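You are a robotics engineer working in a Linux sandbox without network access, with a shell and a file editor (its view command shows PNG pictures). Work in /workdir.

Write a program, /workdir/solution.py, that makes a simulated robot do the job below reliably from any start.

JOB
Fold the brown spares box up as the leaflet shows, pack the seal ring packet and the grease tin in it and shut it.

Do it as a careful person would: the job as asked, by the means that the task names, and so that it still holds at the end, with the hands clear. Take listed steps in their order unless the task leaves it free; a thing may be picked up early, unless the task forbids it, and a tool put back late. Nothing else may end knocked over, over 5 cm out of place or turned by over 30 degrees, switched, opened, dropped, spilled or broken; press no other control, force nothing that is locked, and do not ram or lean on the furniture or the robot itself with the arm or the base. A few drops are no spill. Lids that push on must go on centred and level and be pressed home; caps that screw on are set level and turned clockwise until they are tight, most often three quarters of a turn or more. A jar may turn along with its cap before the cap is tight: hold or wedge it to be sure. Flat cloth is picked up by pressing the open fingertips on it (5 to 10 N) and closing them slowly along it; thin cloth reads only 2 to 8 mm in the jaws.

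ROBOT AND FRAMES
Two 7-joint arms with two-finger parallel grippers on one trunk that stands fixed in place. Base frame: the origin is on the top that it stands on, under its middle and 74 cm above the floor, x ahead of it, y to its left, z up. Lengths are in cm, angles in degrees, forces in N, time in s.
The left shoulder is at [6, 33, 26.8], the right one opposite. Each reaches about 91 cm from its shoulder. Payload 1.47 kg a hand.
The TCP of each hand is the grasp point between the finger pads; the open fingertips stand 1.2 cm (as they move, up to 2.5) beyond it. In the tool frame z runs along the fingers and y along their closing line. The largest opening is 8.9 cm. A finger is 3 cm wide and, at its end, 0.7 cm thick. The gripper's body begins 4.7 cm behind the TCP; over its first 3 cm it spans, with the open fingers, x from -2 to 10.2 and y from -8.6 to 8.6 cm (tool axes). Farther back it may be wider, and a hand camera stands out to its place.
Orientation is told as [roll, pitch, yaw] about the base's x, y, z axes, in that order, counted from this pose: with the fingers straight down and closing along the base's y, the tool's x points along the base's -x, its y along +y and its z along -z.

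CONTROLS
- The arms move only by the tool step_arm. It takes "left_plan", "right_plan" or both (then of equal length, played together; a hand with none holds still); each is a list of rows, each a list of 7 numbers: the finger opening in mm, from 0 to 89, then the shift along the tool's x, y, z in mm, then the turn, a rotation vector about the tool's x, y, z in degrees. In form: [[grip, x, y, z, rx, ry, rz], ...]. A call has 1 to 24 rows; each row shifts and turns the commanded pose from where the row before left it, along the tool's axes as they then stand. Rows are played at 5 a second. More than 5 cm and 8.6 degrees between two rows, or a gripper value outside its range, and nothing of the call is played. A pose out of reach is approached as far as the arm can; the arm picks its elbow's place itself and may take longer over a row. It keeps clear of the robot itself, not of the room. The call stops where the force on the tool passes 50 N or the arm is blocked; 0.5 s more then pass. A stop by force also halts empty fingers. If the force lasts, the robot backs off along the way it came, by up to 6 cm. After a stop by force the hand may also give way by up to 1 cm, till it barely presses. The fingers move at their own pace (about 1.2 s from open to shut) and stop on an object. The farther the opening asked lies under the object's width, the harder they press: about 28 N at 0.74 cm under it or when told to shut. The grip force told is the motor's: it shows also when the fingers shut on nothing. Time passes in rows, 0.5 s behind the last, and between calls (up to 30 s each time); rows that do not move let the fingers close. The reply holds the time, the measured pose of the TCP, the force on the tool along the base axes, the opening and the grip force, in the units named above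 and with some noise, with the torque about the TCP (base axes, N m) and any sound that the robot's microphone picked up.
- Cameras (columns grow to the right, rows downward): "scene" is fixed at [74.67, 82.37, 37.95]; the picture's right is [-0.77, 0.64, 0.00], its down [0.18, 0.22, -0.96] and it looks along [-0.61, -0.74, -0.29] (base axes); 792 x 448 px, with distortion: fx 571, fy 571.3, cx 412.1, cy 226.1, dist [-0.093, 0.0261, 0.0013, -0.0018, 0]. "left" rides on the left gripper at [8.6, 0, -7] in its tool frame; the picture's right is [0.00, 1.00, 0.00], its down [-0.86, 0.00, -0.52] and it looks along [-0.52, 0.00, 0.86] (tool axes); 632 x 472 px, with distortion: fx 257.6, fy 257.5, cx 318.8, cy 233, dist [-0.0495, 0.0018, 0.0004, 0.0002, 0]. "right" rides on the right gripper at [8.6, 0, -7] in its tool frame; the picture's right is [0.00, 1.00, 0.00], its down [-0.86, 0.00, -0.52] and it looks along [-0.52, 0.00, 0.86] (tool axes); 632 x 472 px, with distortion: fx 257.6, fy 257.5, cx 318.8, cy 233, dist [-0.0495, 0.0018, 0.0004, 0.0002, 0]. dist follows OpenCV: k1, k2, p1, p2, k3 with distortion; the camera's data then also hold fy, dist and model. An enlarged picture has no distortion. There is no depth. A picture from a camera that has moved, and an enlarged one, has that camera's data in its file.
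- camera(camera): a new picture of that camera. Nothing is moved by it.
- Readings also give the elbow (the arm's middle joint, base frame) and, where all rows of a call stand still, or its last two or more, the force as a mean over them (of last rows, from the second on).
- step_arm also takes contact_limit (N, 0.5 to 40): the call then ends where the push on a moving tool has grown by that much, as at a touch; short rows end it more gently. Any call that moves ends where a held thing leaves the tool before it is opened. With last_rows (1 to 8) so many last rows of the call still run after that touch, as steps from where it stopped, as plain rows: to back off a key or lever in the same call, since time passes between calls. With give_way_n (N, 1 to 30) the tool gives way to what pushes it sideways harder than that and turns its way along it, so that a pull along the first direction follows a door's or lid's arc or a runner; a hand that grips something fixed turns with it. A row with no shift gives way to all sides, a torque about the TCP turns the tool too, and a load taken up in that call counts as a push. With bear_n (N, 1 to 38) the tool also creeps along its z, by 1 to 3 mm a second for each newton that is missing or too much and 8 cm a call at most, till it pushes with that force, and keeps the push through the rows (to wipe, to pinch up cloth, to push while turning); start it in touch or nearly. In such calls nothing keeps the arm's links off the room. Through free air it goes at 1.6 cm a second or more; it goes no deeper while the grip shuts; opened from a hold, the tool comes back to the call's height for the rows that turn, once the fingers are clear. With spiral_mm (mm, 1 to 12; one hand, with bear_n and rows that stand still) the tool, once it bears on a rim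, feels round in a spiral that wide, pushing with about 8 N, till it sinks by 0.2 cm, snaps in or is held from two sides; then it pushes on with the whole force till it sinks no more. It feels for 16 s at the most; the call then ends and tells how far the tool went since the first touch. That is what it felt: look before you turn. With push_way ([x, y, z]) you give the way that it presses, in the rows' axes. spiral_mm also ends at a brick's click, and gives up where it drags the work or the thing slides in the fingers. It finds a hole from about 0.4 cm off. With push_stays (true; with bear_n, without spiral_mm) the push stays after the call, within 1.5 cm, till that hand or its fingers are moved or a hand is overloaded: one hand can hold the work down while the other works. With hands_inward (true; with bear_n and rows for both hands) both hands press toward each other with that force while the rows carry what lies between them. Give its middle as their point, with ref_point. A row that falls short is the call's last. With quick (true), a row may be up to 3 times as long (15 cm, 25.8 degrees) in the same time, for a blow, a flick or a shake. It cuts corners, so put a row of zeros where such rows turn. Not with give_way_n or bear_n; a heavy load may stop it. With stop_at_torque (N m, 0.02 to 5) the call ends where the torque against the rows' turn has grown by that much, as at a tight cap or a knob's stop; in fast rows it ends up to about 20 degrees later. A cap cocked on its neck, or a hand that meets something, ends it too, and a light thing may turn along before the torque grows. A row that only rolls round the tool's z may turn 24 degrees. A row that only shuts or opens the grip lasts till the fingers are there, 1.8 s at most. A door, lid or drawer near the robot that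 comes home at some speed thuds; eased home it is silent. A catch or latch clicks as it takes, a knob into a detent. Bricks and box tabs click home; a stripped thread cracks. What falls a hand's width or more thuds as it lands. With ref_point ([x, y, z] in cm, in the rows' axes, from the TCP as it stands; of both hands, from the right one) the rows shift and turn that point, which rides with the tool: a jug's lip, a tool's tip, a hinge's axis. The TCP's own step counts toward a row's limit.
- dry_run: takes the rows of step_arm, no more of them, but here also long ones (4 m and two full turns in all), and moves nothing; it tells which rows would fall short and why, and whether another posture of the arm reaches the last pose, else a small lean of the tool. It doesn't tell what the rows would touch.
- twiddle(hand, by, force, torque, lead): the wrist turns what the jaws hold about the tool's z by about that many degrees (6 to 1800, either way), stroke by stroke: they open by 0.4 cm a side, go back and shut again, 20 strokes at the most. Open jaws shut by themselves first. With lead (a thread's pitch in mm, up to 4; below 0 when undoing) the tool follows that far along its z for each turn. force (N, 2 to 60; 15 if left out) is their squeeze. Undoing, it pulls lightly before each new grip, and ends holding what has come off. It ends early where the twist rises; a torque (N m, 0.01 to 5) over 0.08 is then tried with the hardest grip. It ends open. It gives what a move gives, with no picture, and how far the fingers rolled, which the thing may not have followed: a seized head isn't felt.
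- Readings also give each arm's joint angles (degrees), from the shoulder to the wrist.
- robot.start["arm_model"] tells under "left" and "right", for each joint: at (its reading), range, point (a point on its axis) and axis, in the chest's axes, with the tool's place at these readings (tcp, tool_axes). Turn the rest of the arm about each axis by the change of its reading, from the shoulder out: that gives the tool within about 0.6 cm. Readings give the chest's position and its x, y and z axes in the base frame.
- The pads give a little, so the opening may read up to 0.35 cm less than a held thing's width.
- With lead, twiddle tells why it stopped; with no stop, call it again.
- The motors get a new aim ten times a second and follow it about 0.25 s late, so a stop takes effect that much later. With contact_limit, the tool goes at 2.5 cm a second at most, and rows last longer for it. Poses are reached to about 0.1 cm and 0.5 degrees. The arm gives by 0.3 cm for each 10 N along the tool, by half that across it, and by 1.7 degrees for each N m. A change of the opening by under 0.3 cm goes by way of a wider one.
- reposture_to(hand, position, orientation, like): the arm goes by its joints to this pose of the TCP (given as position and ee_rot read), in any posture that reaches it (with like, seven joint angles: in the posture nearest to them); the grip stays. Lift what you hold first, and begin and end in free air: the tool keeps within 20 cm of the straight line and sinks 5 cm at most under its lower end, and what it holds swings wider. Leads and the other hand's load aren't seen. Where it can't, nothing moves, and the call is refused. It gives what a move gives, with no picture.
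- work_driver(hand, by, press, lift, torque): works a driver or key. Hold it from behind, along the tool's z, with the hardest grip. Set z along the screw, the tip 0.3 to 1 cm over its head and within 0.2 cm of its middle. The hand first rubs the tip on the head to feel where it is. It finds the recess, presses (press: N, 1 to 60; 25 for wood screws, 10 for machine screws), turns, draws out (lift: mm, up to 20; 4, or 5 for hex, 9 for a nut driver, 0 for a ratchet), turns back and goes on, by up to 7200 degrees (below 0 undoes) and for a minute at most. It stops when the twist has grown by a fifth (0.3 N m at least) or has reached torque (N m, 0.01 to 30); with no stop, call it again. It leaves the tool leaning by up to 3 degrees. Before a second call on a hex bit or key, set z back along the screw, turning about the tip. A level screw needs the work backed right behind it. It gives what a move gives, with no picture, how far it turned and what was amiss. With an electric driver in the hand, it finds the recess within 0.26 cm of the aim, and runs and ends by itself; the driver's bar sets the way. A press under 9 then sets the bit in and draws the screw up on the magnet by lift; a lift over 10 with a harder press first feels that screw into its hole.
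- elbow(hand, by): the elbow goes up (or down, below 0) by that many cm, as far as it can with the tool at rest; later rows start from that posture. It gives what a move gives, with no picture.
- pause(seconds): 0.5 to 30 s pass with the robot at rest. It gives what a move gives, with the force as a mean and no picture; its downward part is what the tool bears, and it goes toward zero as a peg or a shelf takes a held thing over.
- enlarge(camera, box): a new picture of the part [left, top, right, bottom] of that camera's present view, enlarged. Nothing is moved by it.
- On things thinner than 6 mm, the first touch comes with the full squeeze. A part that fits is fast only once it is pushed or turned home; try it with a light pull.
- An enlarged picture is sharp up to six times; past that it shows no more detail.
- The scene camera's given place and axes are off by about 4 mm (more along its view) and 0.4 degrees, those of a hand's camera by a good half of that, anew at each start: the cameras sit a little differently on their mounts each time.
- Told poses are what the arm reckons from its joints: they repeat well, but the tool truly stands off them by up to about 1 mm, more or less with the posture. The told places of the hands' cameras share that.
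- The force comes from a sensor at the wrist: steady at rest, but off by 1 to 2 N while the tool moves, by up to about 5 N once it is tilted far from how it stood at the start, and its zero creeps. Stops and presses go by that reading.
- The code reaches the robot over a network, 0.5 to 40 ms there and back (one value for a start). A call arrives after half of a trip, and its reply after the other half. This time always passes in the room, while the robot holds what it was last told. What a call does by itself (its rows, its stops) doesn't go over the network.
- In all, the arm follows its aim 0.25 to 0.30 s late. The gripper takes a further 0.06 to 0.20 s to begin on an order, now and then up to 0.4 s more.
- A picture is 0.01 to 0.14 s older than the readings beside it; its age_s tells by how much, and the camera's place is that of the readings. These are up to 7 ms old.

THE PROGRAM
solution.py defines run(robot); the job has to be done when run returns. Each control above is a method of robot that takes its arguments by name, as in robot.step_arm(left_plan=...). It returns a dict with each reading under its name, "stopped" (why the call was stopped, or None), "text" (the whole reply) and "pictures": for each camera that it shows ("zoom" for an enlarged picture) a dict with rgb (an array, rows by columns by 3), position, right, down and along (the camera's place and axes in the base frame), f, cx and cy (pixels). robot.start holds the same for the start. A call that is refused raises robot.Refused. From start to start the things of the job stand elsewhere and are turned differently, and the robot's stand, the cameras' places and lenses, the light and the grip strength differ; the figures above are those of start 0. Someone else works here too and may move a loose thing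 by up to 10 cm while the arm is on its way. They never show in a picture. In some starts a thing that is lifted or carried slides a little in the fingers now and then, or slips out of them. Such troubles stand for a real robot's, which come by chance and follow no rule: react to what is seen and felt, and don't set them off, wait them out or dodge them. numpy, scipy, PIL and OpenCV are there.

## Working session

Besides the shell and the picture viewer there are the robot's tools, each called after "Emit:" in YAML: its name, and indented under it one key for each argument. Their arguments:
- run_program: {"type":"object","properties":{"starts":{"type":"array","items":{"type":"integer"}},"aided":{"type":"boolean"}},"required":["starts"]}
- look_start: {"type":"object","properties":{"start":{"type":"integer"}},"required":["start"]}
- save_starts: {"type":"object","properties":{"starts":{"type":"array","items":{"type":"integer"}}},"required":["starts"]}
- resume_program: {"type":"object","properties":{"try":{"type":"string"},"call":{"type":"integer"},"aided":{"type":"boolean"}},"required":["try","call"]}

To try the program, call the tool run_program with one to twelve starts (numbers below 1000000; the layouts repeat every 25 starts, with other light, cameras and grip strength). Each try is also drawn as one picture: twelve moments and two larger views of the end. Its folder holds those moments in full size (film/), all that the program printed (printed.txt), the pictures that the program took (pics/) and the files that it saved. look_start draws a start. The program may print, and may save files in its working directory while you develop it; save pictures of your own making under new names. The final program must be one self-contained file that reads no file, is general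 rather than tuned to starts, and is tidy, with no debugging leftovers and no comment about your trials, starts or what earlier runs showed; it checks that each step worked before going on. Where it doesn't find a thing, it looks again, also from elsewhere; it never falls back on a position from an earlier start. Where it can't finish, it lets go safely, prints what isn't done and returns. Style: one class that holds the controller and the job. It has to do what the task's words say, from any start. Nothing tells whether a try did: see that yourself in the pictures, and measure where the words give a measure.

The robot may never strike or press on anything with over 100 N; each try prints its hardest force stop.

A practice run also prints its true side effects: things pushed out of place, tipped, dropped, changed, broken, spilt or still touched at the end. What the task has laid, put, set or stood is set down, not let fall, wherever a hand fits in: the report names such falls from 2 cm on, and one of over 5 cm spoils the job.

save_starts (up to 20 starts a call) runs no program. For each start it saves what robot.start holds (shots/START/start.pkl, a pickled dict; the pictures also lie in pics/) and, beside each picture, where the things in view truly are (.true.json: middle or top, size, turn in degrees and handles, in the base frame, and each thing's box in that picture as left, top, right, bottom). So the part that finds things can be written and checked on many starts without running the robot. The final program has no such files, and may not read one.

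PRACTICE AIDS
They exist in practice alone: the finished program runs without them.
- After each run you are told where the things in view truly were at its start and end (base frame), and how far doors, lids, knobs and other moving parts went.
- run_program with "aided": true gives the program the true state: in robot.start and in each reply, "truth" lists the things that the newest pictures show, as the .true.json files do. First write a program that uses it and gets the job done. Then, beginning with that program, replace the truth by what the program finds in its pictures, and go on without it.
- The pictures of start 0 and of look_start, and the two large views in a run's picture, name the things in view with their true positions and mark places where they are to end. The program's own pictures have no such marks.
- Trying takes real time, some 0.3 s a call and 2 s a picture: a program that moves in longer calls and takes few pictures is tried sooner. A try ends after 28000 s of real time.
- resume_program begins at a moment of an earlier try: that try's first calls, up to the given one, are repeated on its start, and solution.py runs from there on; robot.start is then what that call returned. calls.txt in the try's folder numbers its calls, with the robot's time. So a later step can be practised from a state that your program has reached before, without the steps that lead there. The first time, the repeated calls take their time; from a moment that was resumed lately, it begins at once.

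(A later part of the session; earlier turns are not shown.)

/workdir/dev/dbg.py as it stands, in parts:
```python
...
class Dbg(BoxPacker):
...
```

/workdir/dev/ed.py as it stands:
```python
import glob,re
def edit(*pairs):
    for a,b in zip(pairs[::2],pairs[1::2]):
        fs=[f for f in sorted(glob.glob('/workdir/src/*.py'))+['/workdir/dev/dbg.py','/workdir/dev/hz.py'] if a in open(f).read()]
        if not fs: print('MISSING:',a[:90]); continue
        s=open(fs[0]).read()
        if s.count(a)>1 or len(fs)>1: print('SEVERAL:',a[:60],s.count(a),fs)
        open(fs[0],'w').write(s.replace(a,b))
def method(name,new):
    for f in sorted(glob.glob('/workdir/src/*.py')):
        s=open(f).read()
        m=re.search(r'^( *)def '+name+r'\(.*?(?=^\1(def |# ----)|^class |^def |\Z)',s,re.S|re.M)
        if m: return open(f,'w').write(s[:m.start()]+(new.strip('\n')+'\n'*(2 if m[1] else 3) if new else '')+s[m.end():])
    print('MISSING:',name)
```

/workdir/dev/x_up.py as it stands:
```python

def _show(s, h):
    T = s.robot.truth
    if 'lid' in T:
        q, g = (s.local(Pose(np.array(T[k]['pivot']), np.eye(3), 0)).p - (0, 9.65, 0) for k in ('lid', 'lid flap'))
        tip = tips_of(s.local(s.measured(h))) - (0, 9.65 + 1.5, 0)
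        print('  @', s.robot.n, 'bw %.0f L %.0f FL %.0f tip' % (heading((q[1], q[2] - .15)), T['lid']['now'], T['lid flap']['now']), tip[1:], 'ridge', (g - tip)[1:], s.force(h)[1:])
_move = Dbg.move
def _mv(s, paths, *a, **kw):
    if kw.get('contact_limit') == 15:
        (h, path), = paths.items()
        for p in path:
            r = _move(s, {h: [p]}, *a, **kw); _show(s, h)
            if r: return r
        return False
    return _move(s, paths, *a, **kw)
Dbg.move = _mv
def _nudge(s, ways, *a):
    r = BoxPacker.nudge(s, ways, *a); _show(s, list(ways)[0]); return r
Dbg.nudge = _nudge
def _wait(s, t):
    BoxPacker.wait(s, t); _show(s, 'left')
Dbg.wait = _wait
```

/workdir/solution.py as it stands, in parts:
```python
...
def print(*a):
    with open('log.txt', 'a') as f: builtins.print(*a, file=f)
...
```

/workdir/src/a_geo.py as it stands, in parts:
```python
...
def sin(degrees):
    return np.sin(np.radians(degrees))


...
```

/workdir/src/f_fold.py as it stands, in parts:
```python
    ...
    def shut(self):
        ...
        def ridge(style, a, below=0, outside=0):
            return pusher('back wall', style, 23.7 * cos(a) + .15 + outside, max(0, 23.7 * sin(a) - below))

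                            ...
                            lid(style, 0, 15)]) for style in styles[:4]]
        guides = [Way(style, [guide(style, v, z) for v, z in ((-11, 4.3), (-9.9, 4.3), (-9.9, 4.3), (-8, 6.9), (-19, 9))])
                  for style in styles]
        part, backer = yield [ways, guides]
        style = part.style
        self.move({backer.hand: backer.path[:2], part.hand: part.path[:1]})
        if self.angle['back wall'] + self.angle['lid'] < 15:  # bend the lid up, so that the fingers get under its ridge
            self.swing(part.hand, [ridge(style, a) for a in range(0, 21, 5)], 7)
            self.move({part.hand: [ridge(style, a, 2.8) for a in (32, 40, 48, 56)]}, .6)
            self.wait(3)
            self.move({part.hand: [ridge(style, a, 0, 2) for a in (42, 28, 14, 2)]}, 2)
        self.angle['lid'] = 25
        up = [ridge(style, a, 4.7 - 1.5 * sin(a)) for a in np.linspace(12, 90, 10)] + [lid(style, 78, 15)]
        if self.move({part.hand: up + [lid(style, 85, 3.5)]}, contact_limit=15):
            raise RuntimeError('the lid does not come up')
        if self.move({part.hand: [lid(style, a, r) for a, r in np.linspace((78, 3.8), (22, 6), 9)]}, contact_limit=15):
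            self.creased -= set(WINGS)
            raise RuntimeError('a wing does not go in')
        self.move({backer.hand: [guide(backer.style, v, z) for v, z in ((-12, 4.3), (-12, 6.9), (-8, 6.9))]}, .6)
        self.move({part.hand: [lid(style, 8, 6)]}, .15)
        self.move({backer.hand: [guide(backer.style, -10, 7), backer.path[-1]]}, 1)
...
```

Emit:
resume_program:
  try: "081_start121"
  call: 689
  aided: true

```text
start 121: the program ran to its end; ended at 1231 s after 65 calls; force stops 0; side effects: none; picture: runs/084_start121/film.png
truly, at the start (base frame, cm): brown spares box middle [17.1, 14.6, 0.2], turned 19.0 degrees; seal ring packet middle [25.9, -12.7, 0.9], turned 70.0 degrees; brown spares box inside top [17.0, 14.8, 0.3], turned 19.0 degrees; grease tin middle [16.2, -13.8, 0.9], turned 51.0 degrees; brown spares box right back ear middle [24.2, 30.0, 0.2], turned to 0.0 degrees (shut 90.0, open 0.0); brown spares box right side middle [28.2, 18.5, 0.2], turned to 0.0 degrees (shut 90.0, open 0.0); brown spares box right front ear middle [32.2, 6.9, 0.2], turned to -0.0 degrees (shut 90.0, open 0.0); brown spares box right lid wing middle [19.2, 41.3, 0.2], turned to 0.0 degrees (shut 90.0, open 0.0); brown spares box inner wall middle [23.0, -2.7, 0.2], turned to -0.0 degrees (shut 90.0, open 0.0); brown spares box wall top middle [22.1, 0.1, 0.2], turned to -0.0 degrees (shut 90.0, open 0.0); brown spares box front wall middle [21.1, 2.9, 0.2], turned to -0.0 degrees (shut 90.0, open 0.0); brown spares box back wall middle [13.0, 26.2, 0.2], turned to -0.0 degrees (shut 90.0, open 0.0); brown spares box lid middle [9.2, 37.4, 0.2], turned to 0.0 degrees (shut 90.0, open 0.0)
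truly, at the end (base frame, cm): brown spares box inside top [25.5, -3.2, 0.3], turned -7.0 degrees; brown spares box wall top middle [24.4, -12.7, 5.5], turned to 80.7 degrees (shut 90.0, open 0.0); brown spares box lid middle [25.6, -2.7, 5.1], turned to 94.2 degrees (shut 90.0, open 0.0); brown spares box inner wall middle [24.5, -12.3, 3.0], turned to 98.4 degrees (shut 90.0, open 0.0); brown spares box front wall middle [24.4, -13.0, 2.8], turned to 89.5 degrees (shut 90.0, open 0.0); brown spares box lid flap middle [24.5, -11.9, 2.6], turned to 85.6 degrees (shut 90.0, open 0.0); brown spares box right lid wing middle [34.2, -4.0, 3.0], turned to 89.7 degrees (shut 90.0, open 0.0); brown spares box right side middle [34.6, -4.5, 2.8], turned to 89.6 degrees (shut 90.0, open 0.0); brown spares box back wall middle [26.6, 6.3, 2.8], turned to 87.8 degrees (shut 90.0, open 0.0); brown spares box left lid wing middle [17.0, -2.0, 3.0], turned to 93.3 degrees (shut 90.0, open 0.0); brown spares box left side middle [16.4, -2.3, 2.8], turned to 89.7 degrees (shut 90.0, open 0.0)
truly, parts that move: brown spares box right back ear turns from 90 (shut) to 0 (open) degrees: 0 at the start, 0 to 91.7 on the way, 90.3 at the end; brown spares box right side turns from 90 (shut) to 0 (open) degrees: 0 at the start, 0 to 89.6 on the way, 89.6 at the end; brown spares box right front ear turns from 90 (shut) to 0 (open) degrees: -0 at the start, -0 to 89.6 on the way, 89.6 at the end; brown spares box right lid wing turns from 90 (shut) to 0 (open) degrees: 0 at the start, 0 to 89.7 on the way, 89.7 at the end; brown spares box inner wall turns from 90 (shut) to 0 (open) degrees: -0 at the start, -0 to 98.5 on the way, 98.4 at the end; brown spares box wall top turns from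 90 (shut) to 0 (open) degrees: -0 at the start, -0 to 80.7 on the way, 80.7 at the end; brown spares box front wall turns from 90 (shut) to 0 (open) degrees: -0 at the start, -0 to 90.5 on the way, 89.5 at the end; brown spares box back wall turns from 90 (shut) to 0 (open) degrees: -0 at the start, -0 to 90.5 on the way, 87.8 at the end
```

```bash
cd /workdir; grep -E "room|@|STOP|Trying|dist|#|Err" runs/084_start121/log.txt | cut -c1-130
```

```text
  room 2.5 [('l', (3, 0, 12)), ('r', (0, 0, 12))]
  @ 706 bw 2 L -2 FL 92 tip [23.7  0.1] ridge [-0.2  0.1] [6.1 4.9]
  @ 708 bw 6 L -2 FL 88 tip [23.5  2. ] ridge [-0.1  0.1] [6.2 0.2]
  @ 709 bw 12 L -2 FL 84 tip [23.2  4.1] ridge [-0.2  0. ] [6.1 0.9]
  @ 712 bw 17 L -1 FL 81 tip [22.7  6. ] ridge [-0.2  0.1] [6.1 1.6]
  @ 713 bw 20 L 0 FL 81 tip [22.1  8. ] ridge [-0.2  0. ] [7.3 2.5]
  @ 715 bw 5 L 58 FL 77 tip [13.4 17. ] ridge [-0.1  0. ] [2.2 2.8]
  @ 717 bw 2 L 38 FL 76 tip [23.4  0.7] ridge [-4.  11.3] [1.7 1.3]
  @ 718 bw 14 L 31 FL 76 tip [22.3  4.2] ridge [-4.2 10. ] [0.4 0.1]
  @ 719 bw 9 L 25 FL 76 tip [20.8  7.7] ridge [-0.4  3.5] [-0.2 -0.3]
  @ 720 bw 14 L 29 FL 76 tip [18.8 10.9] ridge [-0.1  2.8] [0.4 0.1]
  @ 721 bw 20 L 32 FL 76 tip [16.4 13.7] ridge [-0.1  2.6] [0.2 0.1]
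  @ 722 bw 28 L 34 FL 76 tip [13.6 16.1] ridge [-0.2  2.6] [0.4 0.2]
  @ 723 bw 35 L 36 FL 76 tip [10.5 18. ] ridge [-0.2  2.5] [0.3 0.2]
  @ 724 bw 41 L 40 FL 76 tip [ 7.1 19.3] ridge [-0.1  2.4] [0.2 0.1]
  @ 725 bw 48 L 42 FL 76 tip [ 3.7 20.2] ridge [-0.2  2.2] [0.3 0.1]
  @ 726 bw 55 L 46 FL 76 tip [ 0.1 20.5] ridge [-0.6  1.9] [0.5 0.1]
  @ 727 bw 62 L 49 FL 76 tip [-3.  20.2] ridge [-0.8  1.8] [ 0.5 -0.1]
  @ 728 bw 67 L 53 FL 76 tip [-0.2  8.6] ridge [-7.1 12.2] [0.7 1.4]
  @ 729 bw 72 L 49 FL 76 tip [-0.7  8.8] ridge [-7.1 12.1] [0.7 0.7]
  @ 730 bw 76 L 49 FL 76 tip [-1.2  9. ] ridge [-7.6 11.5] [ 1.2 -0.1]
  @ 731 bw 78 L 49 FL 76 tip [-1.7  9.3] ridge [-7.9 10.8] [0.7 0.7]
  @ 732 bw 81 L 49 FL 76 tip [-2.4  9.4] ridge [-8.5 10. ] [0.8 0.1]
  @ 733 bw 84 L 50 FL 76 tip [-3.   9.4] ridge [-9.1  9.2] [0.8 0.4]
  @ 734 bw 89 L 50 FL 76 tip [-3.6  9.1] ridge [-9.7  8.7] [0.9 0.4]
  @ 735 bw 91 L 53 FL 76 tip [-4.3  8.8] ridge [-10.4   7.5] [0.9 0.5]
  @ 736 bw 91 L 59 FL 76 tip [-4.9  8.4] ridge [-11.1   6.2] [0.9 1.5]
  @ 737 bw 91 L 67 FL 76 tip [-5.5  7.9] ridge [-11.6   4.5] [1.2 1. ]
  @ 745 bw 90 L 94 FL 86 tip [-14.9   5.2] ridge [-3.3 -0.4] [0.6 4.9]
  @ 746 bw 90 L 94 FL 86 tip [-15.    5.2] ridge [-3.3 -0.4] [0.5 5. ]
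  #754 t1231 [25.3 -3.6 -7. ] err [-0.1 -0.2 -0.1] FW=90/90 WT=90/81 IW=90/98 BW=88/88 L=91/94 FL=89/86 fS=90/90 fFE=90/90 fBE=96/
```

```bash
cd /workdir && cat > /tmp/e1.py <<'E'
exec(open('dev/ed.py').read())
edit('for a in (32, 40, 48, 56)]','for a in (32, 41, 50)]','for a in (42, 28, 14, 2)]','for a in (36, 22, 7)]','np.linspace(12, 90, 10)','np.linspace(16, 90, 10)')
E
python3 /tmp/e1.py; cat >> dev/x_up.py <<'E'
_mv2 = Dbg.move
def _mv3(s, paths, *a, **kw):
    r = _mv2(s, paths, *a, **kw)
    if a and a[0] == 2 and s.inside: _show(s, 'left')
    return r
Dbg.move = _mv3
E
bash dev/mk 1 runs/081_start121/s689.st dev/x_up.py
```

```text
(no output)
```

Emit:
resume_program:
  try: "081_start121"
  call: 689
  aided: true

```text
start 121: the program ran to its end; ended at 1229 s after 64 calls; force stops 0; side effects: none; picture: runs/085_start121/film.png
truly, at the start (base frame, cm): brown spares box middle [17.1, 14.6, 0.2], turned 19.0 degrees; seal ring packet middle [25.9, -12.7, 0.9], turned 70.0 degrees; brown spares box inside top [17.0, 14.8, 0.3], turned 19.0 degrees; grease tin middle [16.2, -13.8, 0.9], turned 51.0 degrees; brown spares box right back ear middle [24.2, 30.0, 0.2], turned to 0.0 degrees (shut 90.0, open 0.0); brown spares box right side middle [28.2, 18.5, 0.2], turned to 0.0 degrees (shut 90.0, open 0.0); brown spares box right front ear middle [32.2, 6.9, 0.2], turned to -0.0 degrees (shut 90.0, open 0.0); brown spares box right lid wing middle [19.2, 41.3, 0.2], turned to 0.0 degrees (shut 90.0, open 0.0); brown spares box inner wall middle [23.0, -2.7, 0.2], turned to -0.0 degrees (shut 90.0, open 0.0); brown spares box wall top middle [22.1, 0.1, 0.2], turned to -0.0 degrees (shut 90.0, open 0.0); brown spares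 box front wall middle [21.1, 2.9, 0.2], turned to -0.0 degrees (shut 90.0, open 0.0); brown spares box back wall middle [13.0, 26.2, 0.2], turned to -0.0 degrees (shut 90.0, open 0.0); brown spares box lid middle [9.2, 37.4, 0.2], turned to 0.0 degrees (shut 90.0, open 0.0)
truly, at the end (base frame, cm): brown spares box inside top [25.6, -3.2, 0.3], turned -7.0 degrees; brown spares box wall top middle [24.4, -12.7, 5.5], turned to 80.7 degrees (shut 90.0, open 0.0); brown spares box lid middle [25.6, -2.7, 5.1], turned to 93.8 degrees (shut 90.0, open 0.0); brown spares box inner wall middle [24.4, -12.3, 3.0], turned to 98.4 degrees (shut 90.0, open 0.0); brown spares box front wall middle [24.3, -13.0, 2.8], turned to 89.5 degrees (shut 90.0, open 0.0); brown spares box lid flap middle [24.5, -11.9, 2.6], turned to 86.1 degrees (shut 90.0, open 0.0); brown spares box right lid wing middle [34.2, -4.1, 3.0], turned to 89.7 degrees (shut 90.0, open 0.0); brown spares box right side middle [34.6, -4.5, 2.8], turned to 89.6 degrees (shut 90.0, open 0.0); brown spares box back wall middle [26.7, 6.3, 2.8], turned to 88.3 degrees (shut 90.0, open 0.0); brown spares box left lid wing middle [17.1, -1.9, 3.0], turned to 93.3 degrees (shut 90.0, open 0.0); brown spares box left side middle [16.4, -2.3, 2.8], turned to 89.7 degrees (shut 90.0, open 0.0)
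truly, parts that move: brown spares box right back ear turns from 90 (shut) to 0 (open) degrees: 0 at the start, 0 to 91.6 on the way, 90.7 at the end; brown spares box right side turns from 90 (shut) to 0 (open) degrees: 0 at the start, 0 to 89.6 on the way, 89.6 at the end; brown spares box right front ear turns from 90 (shut) to 0 (open) degrees: -0 at the start, -0 to 89.6 on the way, 89.6 at the end; brown spares box right lid wing turns from 90 (shut) to 0 (open) degrees: 0 at the start, 0 to 89.7 on the way, 89.7 at the end; brown spares box inner wall turns from 90 (shut) to 0 (open) degrees: -0 at the start, -0 to 98.5 on the way, 98.4 at the end; brown spares box wall top turns from 90 (shut) to 0 (open) degrees: -0 at the start, -0 to 80.7 on the way, 80.7 at the end; brown spares box front wall turns from 90 (shut) to 0 (open) degrees: -0 at the start, -0 to 90.5 on the way, 89.5 at the end; brown spares box back wall turns from 90 (shut) to 0 (open) degrees: -0 at the start, -0 to 90.5 on the way, 88.3 at the end
```

```bash
cd /workdir; grep -E "room|@|STOP|Trying|dist|#|Err" runs/085_start121/log.txt | cut -c1-130 | sed -n 6,20p
```

```text
  @ 712 bw 21 L -0 FL 83 tip [22.1  7.9] ridge [-0.2  0. ] [6.4 2.1]
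  @ 714 bw 2 L 54 FL 77 tip [15.4 15.4] ridge [-0.1  0.1] [3.2 3.3]
  @ 715 bw 7 L 23 FL 76 tip [25.7  2.8] ridge [-4.6  7.2] [-0.1  0.1]
  @ 716 bw 5 L 27 FL 103 tip [22.9  2.3] ridge [-2.2  8. ] [1.3 0.8]
  @ 717 bw 13 L 27 FL 83 tip [21.7  5.6] ridge [-2.5  7.4] [0.3 0.1]
  @ 718 bw 11 L 24 FL 77 tip [20.1  8.8] ridge [-0.1  3.1] [0.3 0. ]
  @ 719 bw 17 L 28 FL 77 tip [18.1 11.7] ridge [-0.2  3. ] [ 0.3 -0.4]
  @ 720 bw 23 L 31 FL 76 tip [15.7 14.3] ridge [-0.2  2.8] [ 0.1 -0.1]
  @ 721 bw 30 L 33 FL 76 tip [13.  16.4] ridge [-0.1  2.7] [0.5 0.1]
  @ 722 bw 37 L 35 FL 76 tip [10.  18.2] ridge [-0.2  2.6] [ 0.3 -0.2]
  @ 723 bw 44 L 38 FL 76 tip [ 6.8 19.4] ridge [-0.2  2.5] [0.4 0. ]
  @ 724 bw 50 L 40 FL 76 tip [ 3.5 20.2] ridge [-0.2  2.3] [0.6 0. ]
  @ 725 bw 58 L 43 FL 76 tip [ 0.1 20.5] ridge [-0.5  2.1] [ 0.3 -0.2]
  @ 726 bw 64 L 46 FL 76 tip [-3.  20.1] ridge [-0.9  2. ] [0.6 0. ]
  @ 727 bw 71 L 47 FL 76 tip [-0.3  8.5] ridge [-6.7 12.8] [1.  1.6]
```

```bash
cd /workdir && cat > /tmp/e1.py <<'E'
exec(open('dev/ed.py').read())
edit('for a in (36, 22, 7)]','for a in (38, 26, 13)]','np.linspace(16, 90, 10)','np.linspace(24, 90, 9)')
E
python3 /tmp/e1.py; cat > dev/x_fail.py <<'E'

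_move = Dbg.move
def _mv(s, paths, *a, **kw):
    if kw.get('contact_limit') == 15 and len(list(paths.values())[0]) == 9:
        s.fails = getattr(s, 'fails', 0) + 1
        if s.fails == 1:
            _move(s, paths, *a, **kw); raise RuntimeError('rigged')
        if s.fails == 2:
            _move(s, {h: p[:3] for h, p in paths.items()}, *a, **kw); return True
    return _move(s, paths, *a, **kw)
Dbg.move = _mv
E
bash dev/mk none runs/081_start121/s689.st dev/x_fail.py
```

```text
(no output)
```

Emit:
resume_program:
  try: "081_start121"
  call: 689
  aided: true

```text
start 121: the program ran to its end; ended at 1450 s after 195 calls; force stops 0; side effects: none; picture: runs/086_start121/film.png
truly, at the start (base frame, cm): brown spares box middle [17.1, 14.6, 0.2], turned 19.0 degrees; seal ring packet middle [25.9, -12.7, 0.9], turned 70.0 degrees; brown spares box inside top [17.0, 14.8, 0.3], turned 19.0 degrees; grease tin middle [16.2, -13.8, 0.9], turned 51.0 degrees; brown spares box right back ear middle [24.2, 30.0, 0.2], turned to 0.0 degrees (shut 90.0, open 0.0); brown spares box right side middle [28.2, 18.5, 0.2], turned to 0.0 degrees (shut 90.0, open 0.0); brown spares box right front ear middle [32.2, 6.9, 0.2], turned to -0.0 degrees (shut 90.0, open 0.0); brown spares box right lid wing middle [19.2, 41.3, 0.2], turned to 0.0 degrees (shut 90.0, open 0.0); brown spares box inner wall middle [23.0, -2.7, 0.2], turned to -0.0 degrees (shut 90.0, open 0.0); brown spares box wall top middle [22.1, 0.1, 0.2], turned to -0.0 degrees (shut 90.0, open 0.0); brown spares box front wall middle [21.1, 2.9, 0.2], turned to -0.0 degrees (shut 90.0, open 0.0); brown spares box back wall middle [13.0, 26.2, 0.2], turned to -0.0 degrees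 (shut 90.0, open 0.0); brown spares box lid middle [9.2, 37.4, 0.2], turned to 0.0 degrees (shut 90.0, open 0.0)
truly, at the end (base frame, cm): brown spares box middle [25.3, -4.1, 0.2], turned -8.0 degrees; seal ring packet middle [27.5, -1.7, 1.2], turned 82.0 degrees; brown spares box inside top [25.3, -4.0, 0.3], turned -8.0 degrees; grease tin middle [20.1, -5.4, 1.2], turned 48.0 degrees; brown spares box right lid wing middle [37.1, 18.1, 4.8], turned to 96.7 degrees (shut 90.0, open 0.0); brown spares box wall top middle [23.9, -13.4, 5.5], turned to 80.8 degrees (shut 90.0, open 0.0); brown spares box lid flap middle [30.1, 28.2, 7.1], turned to 76.4 degrees (shut 90.0, open 0.0); brown spares box left front ear middle [17.7, -12.5, 2.9], turned to 89.6 degrees (shut 90.0, open 0.0); brown spares box left side middle [16.2, -2.8, 2.8], turned to 88.8 degrees (shut 90.0, open 0.0); brown spares box inner wall middle [24.0, -13.0, 3.0], turned to 98.3 degrees (shut 90.0, open 0.0); brown spares box front wall middle [23.9, -13.7, 2.8], turned to 89.5 degrees (shut 90.0, open 0.0); brown spares box lid middle [28.8, 19.4, 2.7], turned to 10.9 degrees (shut 90.0, open 0.0); brown spares box right back ear middle [32.9, 4.1, 2.9], turned to 91.4 degrees (shut 90.0, open 0.0); brown spares box left lid wing middle [20.4, 20.5, 4.8], turned to 97.3 degrees (shut 90.0, open 0.0); brown spares box right front ear middle [30.1, -14.3, 2.9], turned to 89.6 degrees (shut 90.0, open 0.0); brown spares box left back ear middle [20.4, 5.7, 2.9], turned to 95.1 degrees (shut 90.0, open 0.0)
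truly, parts that move: brown spares box right back ear turns from 90 (shut) to 0 (open) degrees: 0 at the start, 0 to 91.5 on the way, 91.4 at the end; brown spares box right side turns from 90 (shut) to 0 (open) degrees: 0 at the start, 0 to 88.8 on the way, 88.8 at the end; brown spares box right front ear turns from 90 (shut) to 0 (open) degrees: -0 at the start, -0 to 89.6 on the way, 89.6 at the end; brown spares box right lid wing turns from 90 (shut) to 0 (open) degrees: 0 at the start, 0 to 161.5 on the way, 96.7 at the end; brown spares box inner wall turns from 90 (shut) to 0 (open) degrees: -0 at the start, -0 to 98.4 on the way, 98.3 at the end; brown spares box wall top turns from 90 (shut) to 0 (open) degrees: -0 at the start, -0 to 80.9 on the way, 80.8 at the end; brown spares box front wall turns from 90 (shut) to 0 (open) degrees: -0 at the start, -0 to 90.5 on the way, 89.5 at the end; brown spares box back wall turns from 90 (shut) to 0 (open) degrees: -0 at the start, -0.1 to 90.5 on the way, 3.3 at the end
```

```bash
cd /workdir; grep -vE "^     \." runs/086_start121/log.txt | cut -c1-170 | head -50
```

```text
SHUT THE LID
  room 2.5 [('l', (3, 0, 12)), ('r', (0, 0, 12))]
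Trying to shut the lid: rigged.
  #727 t1194 [25.4 -3.4 -7.6] err [-0.2 -0.1 -0.7] FW=90/90 WT=90/81 IW=90/98 BW=30/33 L=30/26 FL=76/76 fS=90/89 fFE=90/90 fBE=96/91 fG=95/90 nS=90/89 nFE=90/90 nBE=96/95
SHUT THE LID
  room 2.8 [('l', (3, 0, 12)), ('r', (3, 0, 0))]
Trying to shut the lid: a wing does not go in.
  #750 t1245 [25.4 -3.6 -8.2] err [-0.1 -0.  -0.2] 
LAY THE LID OPEN
  room 2.9 [('r', None), ('l', None)]
  #771 t1280 [25.3 -3.7 -8.5] err [-0.1 -0.1 -0.5] BW=3/0 L=0/3
FOLD THE FAR WING
  room 2.8 [('l', (26, 0, 15)), ('r', None)]
  #798 t1327 [25.3 -3.9 -8. ] err [-0.1 -0.1  0. ] fG=97/97
FOLD THE NEAR WING
  room 2.1 [('r', (23.5, 0, -15)), ('l', None)]
  #824 t1370 [25.3 -3.9 -8. ] err [-0.1 -0.1  0. ] nG=99/97
SHUT THE LID
  room 2.7 [('l', (0, 0, 12)), ('r', (3, 0, 0))]
  #841 t1392 [25.3 -3.8 -7.9] err [-0.1  0.   0.2] 
  disturbed 834 [0.  0.1 0.1]
  room 2.8 [('l', (3, 0, 12)), ('r', (0, 0, 12))]
   STOP 875 step_arm stopped in row 2 (left hand): the force on the tool changed by as much as was asked; the commanded pose now li l[ 0.8  3.1 -0.1]z8.1 r[ 0.6 -1.9  1. 
Trying to shut the lid: the lid does not come up.
  #884 t1450 [25.2 -4.1 -8.5] err [-0.1  0.   0.1] BW=2/3 L=13/11
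END t1450 real 366 cpu 15
```

```bash
cd /workdir && tail -32 runs/086_start121/log.txt | cut -c1-150
```

```text
SHUT THE LID
  room 2.7 [('l', (0, 0, 12)), ('r', (3, 0, 0))]
  #841 t1392 [25.3 -3.8 -7.9] err [-0.1  0.   0.2] 
  disturbed 834 [0.  0.1 0.1]
  room 2.8 [('l', (3, 0, 12)), ('r', (0, 0, 12))]
     . 852 l[-3.2 -1.1  7.9] r[0.  0.4 0.1]  [ 0.1 -0.  -0.2]
     . 853 l[-0.2  4.   4.8] FL=85 [ 0.1 -0.1 -0.2]
     . 854 l[-1.   3.1  5.6] FL=87 [ 0.1 -0.1 -0.2]
     . 855 l[0.1 3.6 4.9] FL=89 [ 0.1 -0.1 -0.2]
     . 856 l[0.2 3.7 5. ]  [ 0.1 -0.1 -0.2]
     . 857 l[-1.9  6.7 10.4]  [ 0.1 -0.1 -0.2]
     . 858 l[-0.1  2.6  0.3] r[ 0.2 -3.   0.4] L=8 FL=84 [ 0.1 -0.2  0.4]
     . 859 l[-0.1  4.5  0.6] r[-0.5 -3.9  0.5]  [ 0.  -0.2 -0.2]
     . 860 l[0.5 5.4 1. ] r[-0.  -4.3  0.4]  [ 0.  -0.3 -0.2]
     . 861 l[0.4 6.  1.1] r[-0.3 -5.3  0.7]  [ 0.  -0.3 -0.2]
     . 862 l[0.1 3.2 0.6] r[ 0.2 -4.   0.4] L=14 FL=80 [ 0.1 -0.3  0.4]
     . 863 l[0.2 6.4 1.3] r[-0.3 -5.1  0.5]  [ 0.  -0.3 -0.2]
     . 864 l[-0.   2.9  0.9] r[-0.1 -3.5  0.2] L=19 [ 0.  -0.3 -0.2]
     . 865 l[0.5 5.  1.6] r[ 0.  -3.7  0.2]  [ 0.  -0.3 -0.2]
     . 866 l[0.4 5.6 1.8] r[-0.1 -4.4  0.5]  [ 0.  -0.3 -0.2]
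     . 867 l[0.3 5.5 1.8] r[-0.1 -4.3  0.6]  [ 0.  -0.3 -0.2]
     . 868 l[0.3 6.8 2.4] r[-0.5 -5.7  0.8]  [ 0.  -0.3 -0.2]
     . 869 l[-0.3  2.5  1.1] r[-0.1 -3.2  0.3] L=26 [ 0.  -0.3 -0.2]
     . 870 l[-0.1  5.   2.2] r[-0.4 -3.6  0.5]  [ 0.  -0.3 -0.2]
     . 871 l[-0.2  5.8  2.8] r[-0.5 -4.   0.5]  [ 0.  -0.3 -0.2]
     . 872 l[-0.1  0.6  0.3] BW=29 FL=76 [ 0.1 -0.  -0.2]
     . 874 l[ 0.  -0.2  0.2] BW=5 L=10 [ 0.1 -0.  -0.2]
   STOP 875 step_arm stopped in row 2 (left hand): the force on the tool changed by as much as was asked; the commanded pose now li l[ 0.8  3.1 -0.1]z
     . 875 l[-0.2  2.6  0.7] r[ 0.3 -2.2  0.4] BW=0 L=17 FL=80 [ 0.1 -0.5 -0.2]
Trying to shut the lid: the lid does not come up.
  #884 t1450 [25.2 -4.1 -8.5] err [-0.1  0.   0.1] BW=2/3 L=13/11
END t1450 real 366 cpu 15
```

```bash
cd /workdir && cat > /tmp/e1.py <<'E'
exec(open('dev/ed.py').read())
edit('for a in (38, 26, 13)]','for a in (36, 21, 5)]','np.linspace(24, 90, 9)','np.linspace(13, 90, 10)','max(0, 23.7 * sin(a) - below)','max(.1, 23.7 * sin(a) - below)')
E
python3 /tmp/e1.py; cat src/g_pack.py
```

```text
    # ---- Packing ----

    def in_box_frame(self, place):
        axes, origin = self.frame(self.place)
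        return np.r_[(place[:2] - origin[:2]) @ axes[:2, :2], heading(turn(Z, place[2])[:, 0] @ axes)]

    def in_base_frame(self, place):
        axes, origin = self.frame(self.place)
        return np.r_[axes[:2, :2] @ place[:2] + origin[:2], heading(axes @ turn(Z, place[2])[:, 0])]

    def free_spots(self, name):
        """The places in the tray that keep an item clear of the other one and of where the wings and the flap go in."""
        spots = [np.r_[placed(np.array([(7.2 - ITEMS[name].max(), aside)]), (0, 0, yaw))[0], yaw]
                 for yaw in (0, 90, 180, 270) for aside in (2, -2)]
        others = [placed(points_on(ITEMS[other]), self.in_box_frame(self.items[other])) for other in self.packed - {name}]
        gaps = [min([1.1] + [length(placed(ITEMS[name], spot)[:, None] - other).min() for other in others])
                for spot in spots]
        return [spot for spot, between_them in zip(spots, gaps) if between_them > max(gaps) - .2]

    def leeway(self, name, taken):
        """A map of how far an item would keep off these cells, the other item and all that isn't bare table."""
        others = [placed(ITEMS[other], place) for other, place in self.items.items() if other != name and place is not None]
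        return distance_to(taken | covered(others) | ~self.table | ~self.bare) - ITEMS[name].max()

    def off_tall(self):
        """A map of the distance to the robot and to all else that is taller than the box."""
        return np.minimum(self.off_posts(GRID), distance_to(self.heights(ITEMS) > RIM))

    def cramped(self, name, room):
        """Whether an item is hemmed in, or lies too near to where the robot stands to be taken with so much room."""
        off_posts = self.off_posts(placed(points_on(ITEMS[name]), self.items[name])).min()
        return room < -1 or off_posts < (10 if room < ENOUGH else 4)

    def draw_out(self, name):
        """Draws an item out into the open under the fingertips, since the open hand can't get round it where it lies."""
        at, start = self.items[name][:2], self.in_box_frame(self.items[name])
        ends = at + ring(7, 16)
        merit = (np.minimum(self.off_tall(), 14) + np.minimum(GRID[..., 0], 22) / 2
                 + 1.5 * np.minimum(self.leeway(name, self.swept(self.place)), 4))[cells(ends)]
        merit[~self.table[cells(ends[:, None] + ring(4, 4))].all(1)] = -99
        if name in self.packed:
            ends = np.array([self.in_base_frame(spot)[:2] for spot in self.free_spots(name)])
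            merit = -length(ends - at)
        away = self.in_box_frame(np.r_[at, heading(min(at - self.posts()[:, :2], key=length))])[2]
        top, ways = placed(ITEMS[name] * (1 - 1.3 / ITEMS[name].max(0)), start), []
        for k in np.argsort(-merit)[:min(3, sum(merit > merit.max() - 2))]:
            pull = (self.in_box_frame(np.r_[ends[k], 0]) - start) * (1, 1, 0)
            for (facing, share), lean, yaw in product(((heading(pull), 0), (away, 1)), (15, 30, 42), (90, -90)):
                outward = turn(Z, facing)[:2, 0]
                tips = np.r_[start[:2] + (top[(top @ outward).argmax()] - start[:2]) * share, ITEM_HEIGHT]
                pose = standing(tool(tips, facing + yaw, lean * outward))
                ways.append(Way(None, [pose, shifted(pose, pull)]))
        return self.draw(self.off_card(ways, 2), 6)

    def draw(self, ways, newtons):
        """Presses the fingertips on something and draws it along."""
        part, _ = yield [ways, self.idle()]
        self.press(part.hand, part.path[0], newtons)
        self.move({part.hand: [shifted(self.here(part.hand), part.path[1].p - part.path[0].p)]}, contact_limit=12)

    def carry(self, name, spots):
        """Takes an item by its width and sets it down on one of the places that spots() gives."""
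        def pose(place, yaw, lean, z, opening):
            grasp = tool(np.r_[place[:2] + (cos(yaw), sin(yaw)) * np.array(lean / 50), z], yaw,
                         (-lean * cos(yaw), -lean * sin(yaw)), ITEM_WIDTH)
            return shifted(grasp, Z * 1.5 * abs(sin(lean)))._replace(g=opening)

        x, y, _ = self.items[name]
        start, front, ways = self.in_box_frame(self.items[name]), self.in_box_frame(np.array([max(x, 21), y, 0])), []
        for lean, yaw in product((0, 15, -15, 30, 42), start[2] + np.arange(0, 360, 180 if len(ITEMS[name]) == 4 else 45)):
            ends = [(spot, spot[2] + flip) for spot in spots() for flip in (0, 180) if lean * cos(flip) >= 0]
            ends.sort(key=lambda end: -cos(end[1] - yaw))
            for k in sorted(np.unique([spot[:2] for spot, _ in ends], True, axis=0)[1])[:4]:
                spot, end = ends[k]
                ways.append(Way(spot, [pose(start, yaw, lean, .3, 76), pose(start, yaw, lean, RIM + 2.5, ITEM_WIDTH),
                                       pose(front, yaw, lean, RIM + 2.5, ITEM_WIDTH),
                                       pose(spot, end, lean, RIM + 2.5, ITEM_WIDTH), pose(spot, end, lean, .6, ITEM_WIDTH)]))
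        part, _ = yield [self.off_card(ways, 1), self.idle()]
        hand, (*way, end) = part.hand, [pose._replace(g=0) for pose in part.path[1:]]
        self.move({hand: part.path[:1]}, .3)
        if abs(self.grip(hand, 0) - ITEM_WIDTH) > 7:
            self.lay_flat(hand)
            raise RuntimeError('the grasp failed')
        self.carrier, self.items[name] = hand, None
        self.packed.discard(name)
        self.slipped.add(name)
        self.move({hand: way}, 2.5)
        self.items[name] = self.in_base_frame(part.style)
        if self.move({hand: [shifted(end, Z * .5)]}, contact_limit=5):
            print(f'The {name} touched something on its way down.')
        else:
            self.zero[hand] = np.array(self.reading[f'{hand}_contact_force'])
            self.move({hand: [shifted(end, Z * -.5)]}, .1, contact_limit=3)
        self.carrier = None
        self.slipped.discard(name)
        self.grip(hand, ITEM_WIDTH + 12)

    def lay_flat(self, hand):
        """If the fingers have shut on an item that stands on edge, tips it over toward where there is room."""
        if abs(self.measured(hand).g - 10 * ITEM_HEIGHT) < 5:
            self.grip(hand, 30)
            top = shifted(self.here(hand), Z * (3.5 - tips_of(self.here(hand))[2]))
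            end = max((shifted(top, top.R[:, 1] * way) for way in (6, -6)),
                      key=lambda pose: (self.over_table(pose), length(self.raised_points() - tips_of(pose)).min()))
            self.move({hand: [top, end]}, contact_limit=6)

    def search(self, name):
        """Looks along the table till the item is found."""
        for x, y, pitch in (24, 18, 25), (24, 40, 20), (20, 50, 30), (27, 22, -10):
            if self.items[name] is None:
                self.engage([[Way(None, [self.local(tool(np.array([x, side, 30]), yaw, (pitch, 0), 89))]) for yaw in (0, 180)]
                             for side in (y, -y)])
                self.find_items([self.picture(hand) for hand in HANDS])
        if self.items[name] is None:
            raise RuntimeError('it is nowhere to be seen')

    # ---- Moving the box ----

    def moved(self, pose, place):
        """A pose as it would stand if it went along with the box to another place."""
        (axes, origin), (new_axes, new_origin) = self.frame(self.place), self.frame(place)
        return Pose((new_axes @ pose.p + new_origin - origin) @ axes, axes.T @ new_axes @ pose.R, pose.g)

    def drag(self, place):
        """Drags the flat blank some way toward a place under both hands, which slip on it a little."""
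        ends = np.array([(0, -3), (0, 25)])
        share = min(1, 12 / length(placed(ends, place) - placed(ends, self.place)).max())
        place, roles = self.place + (place - self.place) * share, []
        for out, rows in (-1, (-5, -14)), (1, (22, 8)):
            poses = [tool(np.array([u, v, CARD]), yaw) for u in (0, 4, -4, 7, -7, 11) for v in rows for yaw in (out * 90, 0, 180)]
            paths = [[pose, shifted(pose, 1.25 * (self.moved(pose, place).p - pose.p))] for pose in poses]
            roles.append([Way(None, path) for path in paths if all(map(self.over_table, path))])
        parts = yield roles
        self.move({part.hand: [shifted(part.path[0], Z * .1)] for part in parts})
        self.move({part.hand: [self.here(part.hand)] * 6 + [shifted(part.path[1], Z * .1)] for part in parts}, .8, bear_n=7)
        self.place = place

    def slide(self, place):
        """Takes the box by a side wall and slides it to a place."""
        ways = [Way(None, [astride, *(self.moved(astride, at) for at in np.linspace(self.place, place, 4))])
                for astride, _ in self.pinches(SIDES, (3, 0, 5.5, -3, -5.5), [0])]
        part, _ = yield [ways, self.idle()]
        self.pinch(part)
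        self.move({part.hand: [pose._replace(g=0) for pose in part.path[2:]]}, 1.2)
        self.grip(part.hand, part.path[0].g)
        inside = {name: self.in_box_frame(self.items[name]) for name in self.packed}
        self.place = place
        self.items.update({name: self.in_base_frame(spot) for name, spot in inside.items()})

    def lying(self, points, places):
        """Points of the box frame in the base frame, with the box at a place or at each of many."""
        return at_height(placed(points * (self.mirror, 1, 1), places), points[:, 2])

    def card_off_posts(self, places, creases=()):
        """How far the raised card keeps off where the robot stands, with the box at these places."""
        (x, y), angle = np.moveaxis(self.posts()[:, :2] - places[..., None, :2], -1, 0), places[..., 2:]
        posts = np.stack([(x * cos(angle) + y * sin(angle)) * self.mirror, y * cos(angle) - x * sin(angle)], -1)
        return (KDTree(self.raised_points(creases)[:, :2]).query(posts)[0] - self.posts()[:, 2]).min(-1)

    def well_placed(self, places, creases, margin=0):
        """Whether at these places the box stands firmly on the table and is free to be folded."""
        free = self.card_off_posts(places, creases) > .4 + margin
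        firm = self.table[cells(places[..., None, :2] + ring(5.5 + margin, 4))].all(-1)
        return free & firm

    def swept(self, place):
        """The map cells that the box passes over on its way to a place."""
        return covered(self.lying(self.box_points(), np.linspace(self.place, place, 5)))

    def clear_of(self, swept, name):
        at = self.items[name]
        return at is None or name in self.packed or distance_to(swept)[cells(placed(ITEMS[name], at))].min() > 1.2

    def likely_places(self, step):
        """The places that the box can be brought to, where it is well placed and the hands alone would have room."""
        def hand_fits(pose):
            balls = self.lying(hand_balls(pose.g) @ pose.R.T + pose.p, places)
            room = (free_around(field, balls) - RADII[HAND]).min(1), gap(balls, RADII[HAND], fixed[:, :3], fixed[:, 3])
            return (np.minimum(*room) > ENOUGH) | (pose.p[2] > 30)

        height, card = self.heights(ITEMS), at_height(rim_of(self.box_points()), 0)
        field, off_things = distance_field(height), distance_to((height > 0) & (self.off_posts(GRID) > 0))
        fixed = np.concatenate([POLE_BALLS[:8]] + [self.body(hand)[:3] for hand in HANDS])
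        places = np.array(list(product(np.arange(11, 36, .75), range(-45, 46, 3), range(-42, 43, 6)))) + Z * 90 * (1 - self.mirror)
        places = places[self.well_placed(places, step.creases, .7)]
        tight = min(.5, self.card_off_posts(self.place))
        for share in 1, .8, .6, .4, .2:
            on_the_way = self.place + (places - self.place) * share
            places = places[(self.card_off_posts(on_the_way) > tight) &
                            (off_things[cells(self.lying(card, on_the_way))].min(1) >= share)]
        for ways in filter(None, next(step.action())):
            places = places[np.any([np.all(list(map(hand_fits, way.path)), 0) for way in ways], 0)]
        return places

    def better_place(self, step, room):
        """A place of the box where the arms have clearly more room for a step than here, or None."""
        here, best, places = self.place, (room + .5, None), self.likely_places(step)
        cost = abs(places - (24.5, -6 * self.mirror, 90 - 90 * self.mirror)) @ (.5, .3, .08) + abs(places - here) @ (.1, .1, .02)
        for name, at in self.items.items():
            if at is not None and name not in self.packed:
                cost += 1.5 * (length(self.lying(self.box_points()[::7], places) - at * (1, 1, 0)).min(1) < ITEMS[name].max() + 3)
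        for _ in places[:16]:
            place = places[cost.argmin()]
            aside = [name for name in ITEMS if name in self.packed or not self.clear_of(self.swept(place), name)]
            self.place = place
            self.map_room(aside)
            room, self.place = self.prepare(step.action())[0], here
            cost += np.interp(abs(places - place) @ (.5, .3, .1), (0, .1, 2), (99, min(3, AMPLE - room), 0))
            if room > best[0]:
                best = room, place
            if room > 2 * ENOUGH:
                break
        self.map_room()
        return best[1]

    def parking(self, name, swept):
        """Places on the bare table where an item is handy, and well out of the box's way."""
        merit = (12 * self.leeway(name, swept).clip(max=2.5) + 4 * (self.off_tall() - ITEMS[name].max()).clip(max=7.5)
                 + distance_to(swept).clip(max=15) / 2 - length(GRID - self.items[name][:2]) / 25
                 - abs(GRID[..., 0] - 30).clip(14) / 4 - length(GRID).clip(52) / 3)
        spots, least = [], merit.max() - 6
        while len(spots) < 4 and merit.max() > least:
            spots.append(GRID.reshape(-1, 2)[merit.argmax()])
            merit -= np.interp(length(GRID - spots[-1]), (8, 40), (6, 0))
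        return [self.in_box_frame(np.r_[spot, yaw]) for spot in spots for yaw in (0, 90, 180, 270)]

    def move_box(self, place):
        """Clears the items out of the way and brings the box to a place."""
        swept = self.swept(place)
        steps = [Step(f'set the {name} aside', partial(self.clear_of, swept, name),
                      partial(self.carry, name, partial(self.parking, name, swept)), item=name)
                 for name in sorted(ITEMS, key=lambda name: self.items[name] is not None and self.cramped(name, 0))]
        action = partial(self.slide if self.folded(SIDES, 33) else self.drag, place)
        self.work(steps + [Step('move the box', lambda: (abs(self.place - place) < (.9, 1.2, 3)).all(), action)], 10)
```

```bash
cd /workdir && bash dev/mk final && awk 'length>125{print FILENAME": "FNR": "length": "$0}' src/*.py; python3 -m pyflakes solution.py 2>&1 | head; python3 - <<'E'
import ast,re,collections
s=open('/workdir/solution.py').read()
t=ast.parse(s)
names=[n.name for n in ast.walk(t) if isinstance(n,ast.FunctionDef)]+[x.id for n in t.body if isinstance(n,ast.Assign) for x in ast.walk(n.targets[0]) if isinstance(x,ast.Name)]
print([n for n in names if len(re.findall(r'\b'+n+r'\b',s))<2])
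print([a for a,c in collections.Counter(re.findall(r'self\.(\w+)',s)).items() if c<2 and 'def '+a not in s])
print(re.findall(r'\n\n\n\n.*',s), re.findall(r'\n\n\n +.*',s), re.findall(r'[^\n]\n    (?:def|# --).*',s))
E
cat src/b_arm.py | sed -n 1,97p
```

```text
src/f_fold.py: 101: 126:         for part in (yield [[Way(None, [astride] * 2) for astride, _ in self.pinches([name], (0, 3, -3, 6, -6), (0, 10, -10))]
src/f_fold.py: 125: 126:             return [pusher('front wall', (style[0] * aside, *style[1:]), r * cos(a), RIM + r * sin(a)) for a, r, aside in arc]
src/f_fold.py: 132: 132:             path = [pusher('front wall', style, 12.2, .15), *over(style)[-2:], jaws(-4, 5.6, 0), jaws(2, 5.6, 60), jaws(-.5, .7, 0)]
src/g_pack.py: 111: 126:                 self.engage([[Way(None, [self.local(tool(np.array([x, side, 30]), yaw, (pitch, 0), 89))]) for yaw in (0, 180)]
src/g_pack.py: 130: 130:             poses = [tool(np.array([u, v, CARD]), yaw) for u in (0, 4, -4, 7, -7, 11) for v in rows for yaw in (out * 90, 0, 180)]
src/g_pack.py: 184: 131:         places = np.array(list(product(np.arange(11, 36, .75), range(-45, 46, 3), range(-42, 43, 6)))) + Z * 90 * (1 - self.mirror)
src/g_pack.py: 198: 129:         cost = abs(places - (24.5, -6 * self.mirror, 90 - 90 * self.mirror)) @ (.5, .3, .08) + abs(places - here) @ (.1, .1, .02)
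src/g_pack.py: 201: 130:                 cost += 1.5 * (length(self.lying(self.box_points()[::7], places) - at * (1, 1, 0)).min(1) < ITEMS[name].max() + 3)
src/h_job.py: 46: 131:             Step('put the leaflet back', lambda: self.leaflet_home is None or length((self.leaflet_home - self.leaflet)[:2]) < 2.5,
python3.13: No module named pyflakes
['__init__']
[]
['\n\n\n\ndef distance_field(height):'] [] []

def distance_field(height):
    """For each level and map cell, the distance to what stands on a map of heights."""
    flat = np.array([cv2.distanceTransform((height <= z).astype('u1'), cv2.DIST_L2, 0) for z in LEVELS])
    flat = np.minimum(flat * CELL, 99) ** 2
    return np.sqrt([(flat[:k + 1] + LEVELS[k::-1, None, None] ** 2).min(0) for k in range(len(LEVELS))])


def free_around(field, points):
    return field[(np.clip(np.round(points[..., 2]).astype(int), 0, len(LEVELS) - 1), *cells(points))]


def arm_model(start, hand):
    """An arm's joints in the base frame, and its balls as they lie at the model's readings."""
    model = {key: np.array(value) for key, value in start['arm_model'][hand].items()}
    chest, axes = np.array(start['chest position']), np.array(start['chest axes'])
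    arm = SimpleNamespace(at=model['at'], limits=model['range'].T, point=model['point'] @ axes + chest,
                          axis=model['axis'] @ axes / length(model['axis'])[:, None],
                          tcp=model['tcp'] @ axes + chest, R=(model['tool_axes'] @ axes).T)
    arm.foot = arm.point[0, :2]
    R, t = link_frames(arm, np.zeros((1, 7)))
    centres = LINK_BALLS[:, 1:4] * (1, -np.sign(arm.foot[1]), 1) + np.r_[arm.foot, 0]
    arm.balls = np.einsum('bji,bj->bi', R[0, LINKS], centres - t[0, LINKS])
    return arm


def link_frames(arm, postures):
    """For each posture and link, its turn and shift from the model's readings."""
    angles, skew = (postures - arm.at)[..., None, None], np.cross(np.eye(3), arm.axis[:, None])
    R = np.eye(3) + sin(angles) * skew + (1 - cos(angles)) * (skew @ skew)
    t = arm.point - np.einsum('njab,jb->nja', R, arm.point)
    for j in range(1, 7):
        t[:, j] = t[:, j - 1] + np.einsum('nab,nb->na', R[:, j - 1], t[:, j])
        R[:, j] = R[:, j - 1] @ R[:, j]
    return R, t


def tool_of(arm, frames):
    R, t = frames
    return R[:, 6] @ arm.tcp + t[:, 6], R[:, 6] @ arm.R


def solve(arm, p, R, postures, rounds):
    """The postures nearest to the given ones that bring the tool to p and R, and by how much they miss."""
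    for left in range(rounds, -1, -1):
        frames = link_frames(arm, postures)
        tcp, axes = tool_of(arm, frames)
        twist = np.cross(axes, R, axis=-2).sum(-1) / 2
        angle = np.arctan2(length(twist), ((axes * R).sum((1, 2)) - 1) / 2)
        error = np.c_[(p - tcp) / 30, twist * (angle / (length(twist) + 1e-9))[:, None]]
        if not left:
            return postures, length(error)
        points, pivots = (np.einsum('njab,jb->nja', frames[0], vectors) for vectors in (arm.point, arm.axis))
        rates = np.concatenate([np.cross(pivots, tcp[:, None] - points - frames[1]) / 30, pivots], 2)
        step = rates @ np.linalg.solve(rates.transpose(0, 2, 1) @ rates + 1e-4 * np.eye(6), error[..., None])
        step = np.degrees(step[..., 0])
        postures = np.clip(postures + step / np.maximum(1, abs(step).max(1, keepdims=True) / 25), *arm.limits)


def arm_balls(arm, postures, opening):
    R, t = link_frames(arm, postures)
    tcp, axes = tool_of(arm, (R, t))
    return np.concatenate([np.einsum('nkab,kb->nka', R[:, LINKS], arm.balls) + t[:, LINKS],
                           hand_balls(opening) @ axes.transpose(0, 2, 1) + tcp[:, None]], 1)


def clearance(arm, postures, opening, field, others):
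    """Each posture's room: to other balls, to itself (twice), in a field, over the table, behind, to the joints' ends."""
    balls = arm_balls(arm, postures, opening)
    moving, radii, upper = balls[:, MOVING], RADII[MOVING], (balls[:, UPPER_ARM], BERTHS[UPPER_ARM])
    slack = np.minimum(postures - arm.limits[0], arm.limits[1] - ELBOW_RESERVE - postures)
    return np.c_[gap(moving, radii, others[:, :3], others[:, 3]),
                 gap(balls[:, WRIST], RADII[WRIST], *upper) - 2,
                 gap(balls[:, HAND], RADII[HAND], *upper),
                 (free_around(field, moving) - radii)[:, 2:].min(1),
                 (moving[..., 2] - radii)[:, :-4].min(1) + 1,
                 (moving[..., 0] - radii).min(1) + ROOM_BEHIND,
                 slack.min(1) / 4 - .5]


def elbow_up(arm, postures):
    """Whether the elbow stands above the fingertips. Sent into any other posture, the arm may pick one of its own."""
    heights = arm_balls(arm, postures, 89)[..., 2]
    return heights[:, ELBOW] > heights[:, -1] + 1.5


def distinct(groups, postures, merit, most):
    """The indices of the best few postures of each group that differ clearly from one another."""
    chosen = []
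    for group in np.unique(groups):
        left = np.flatnonzero(groups == group)
        for _ in range(most):
            if len(left):
                chosen.append(left[merit[left].argmax()])
                left = left[abs(postures[left] - postures[chosen[-1]]).max(1) > 18]
    return np.array(chosen, int)
```

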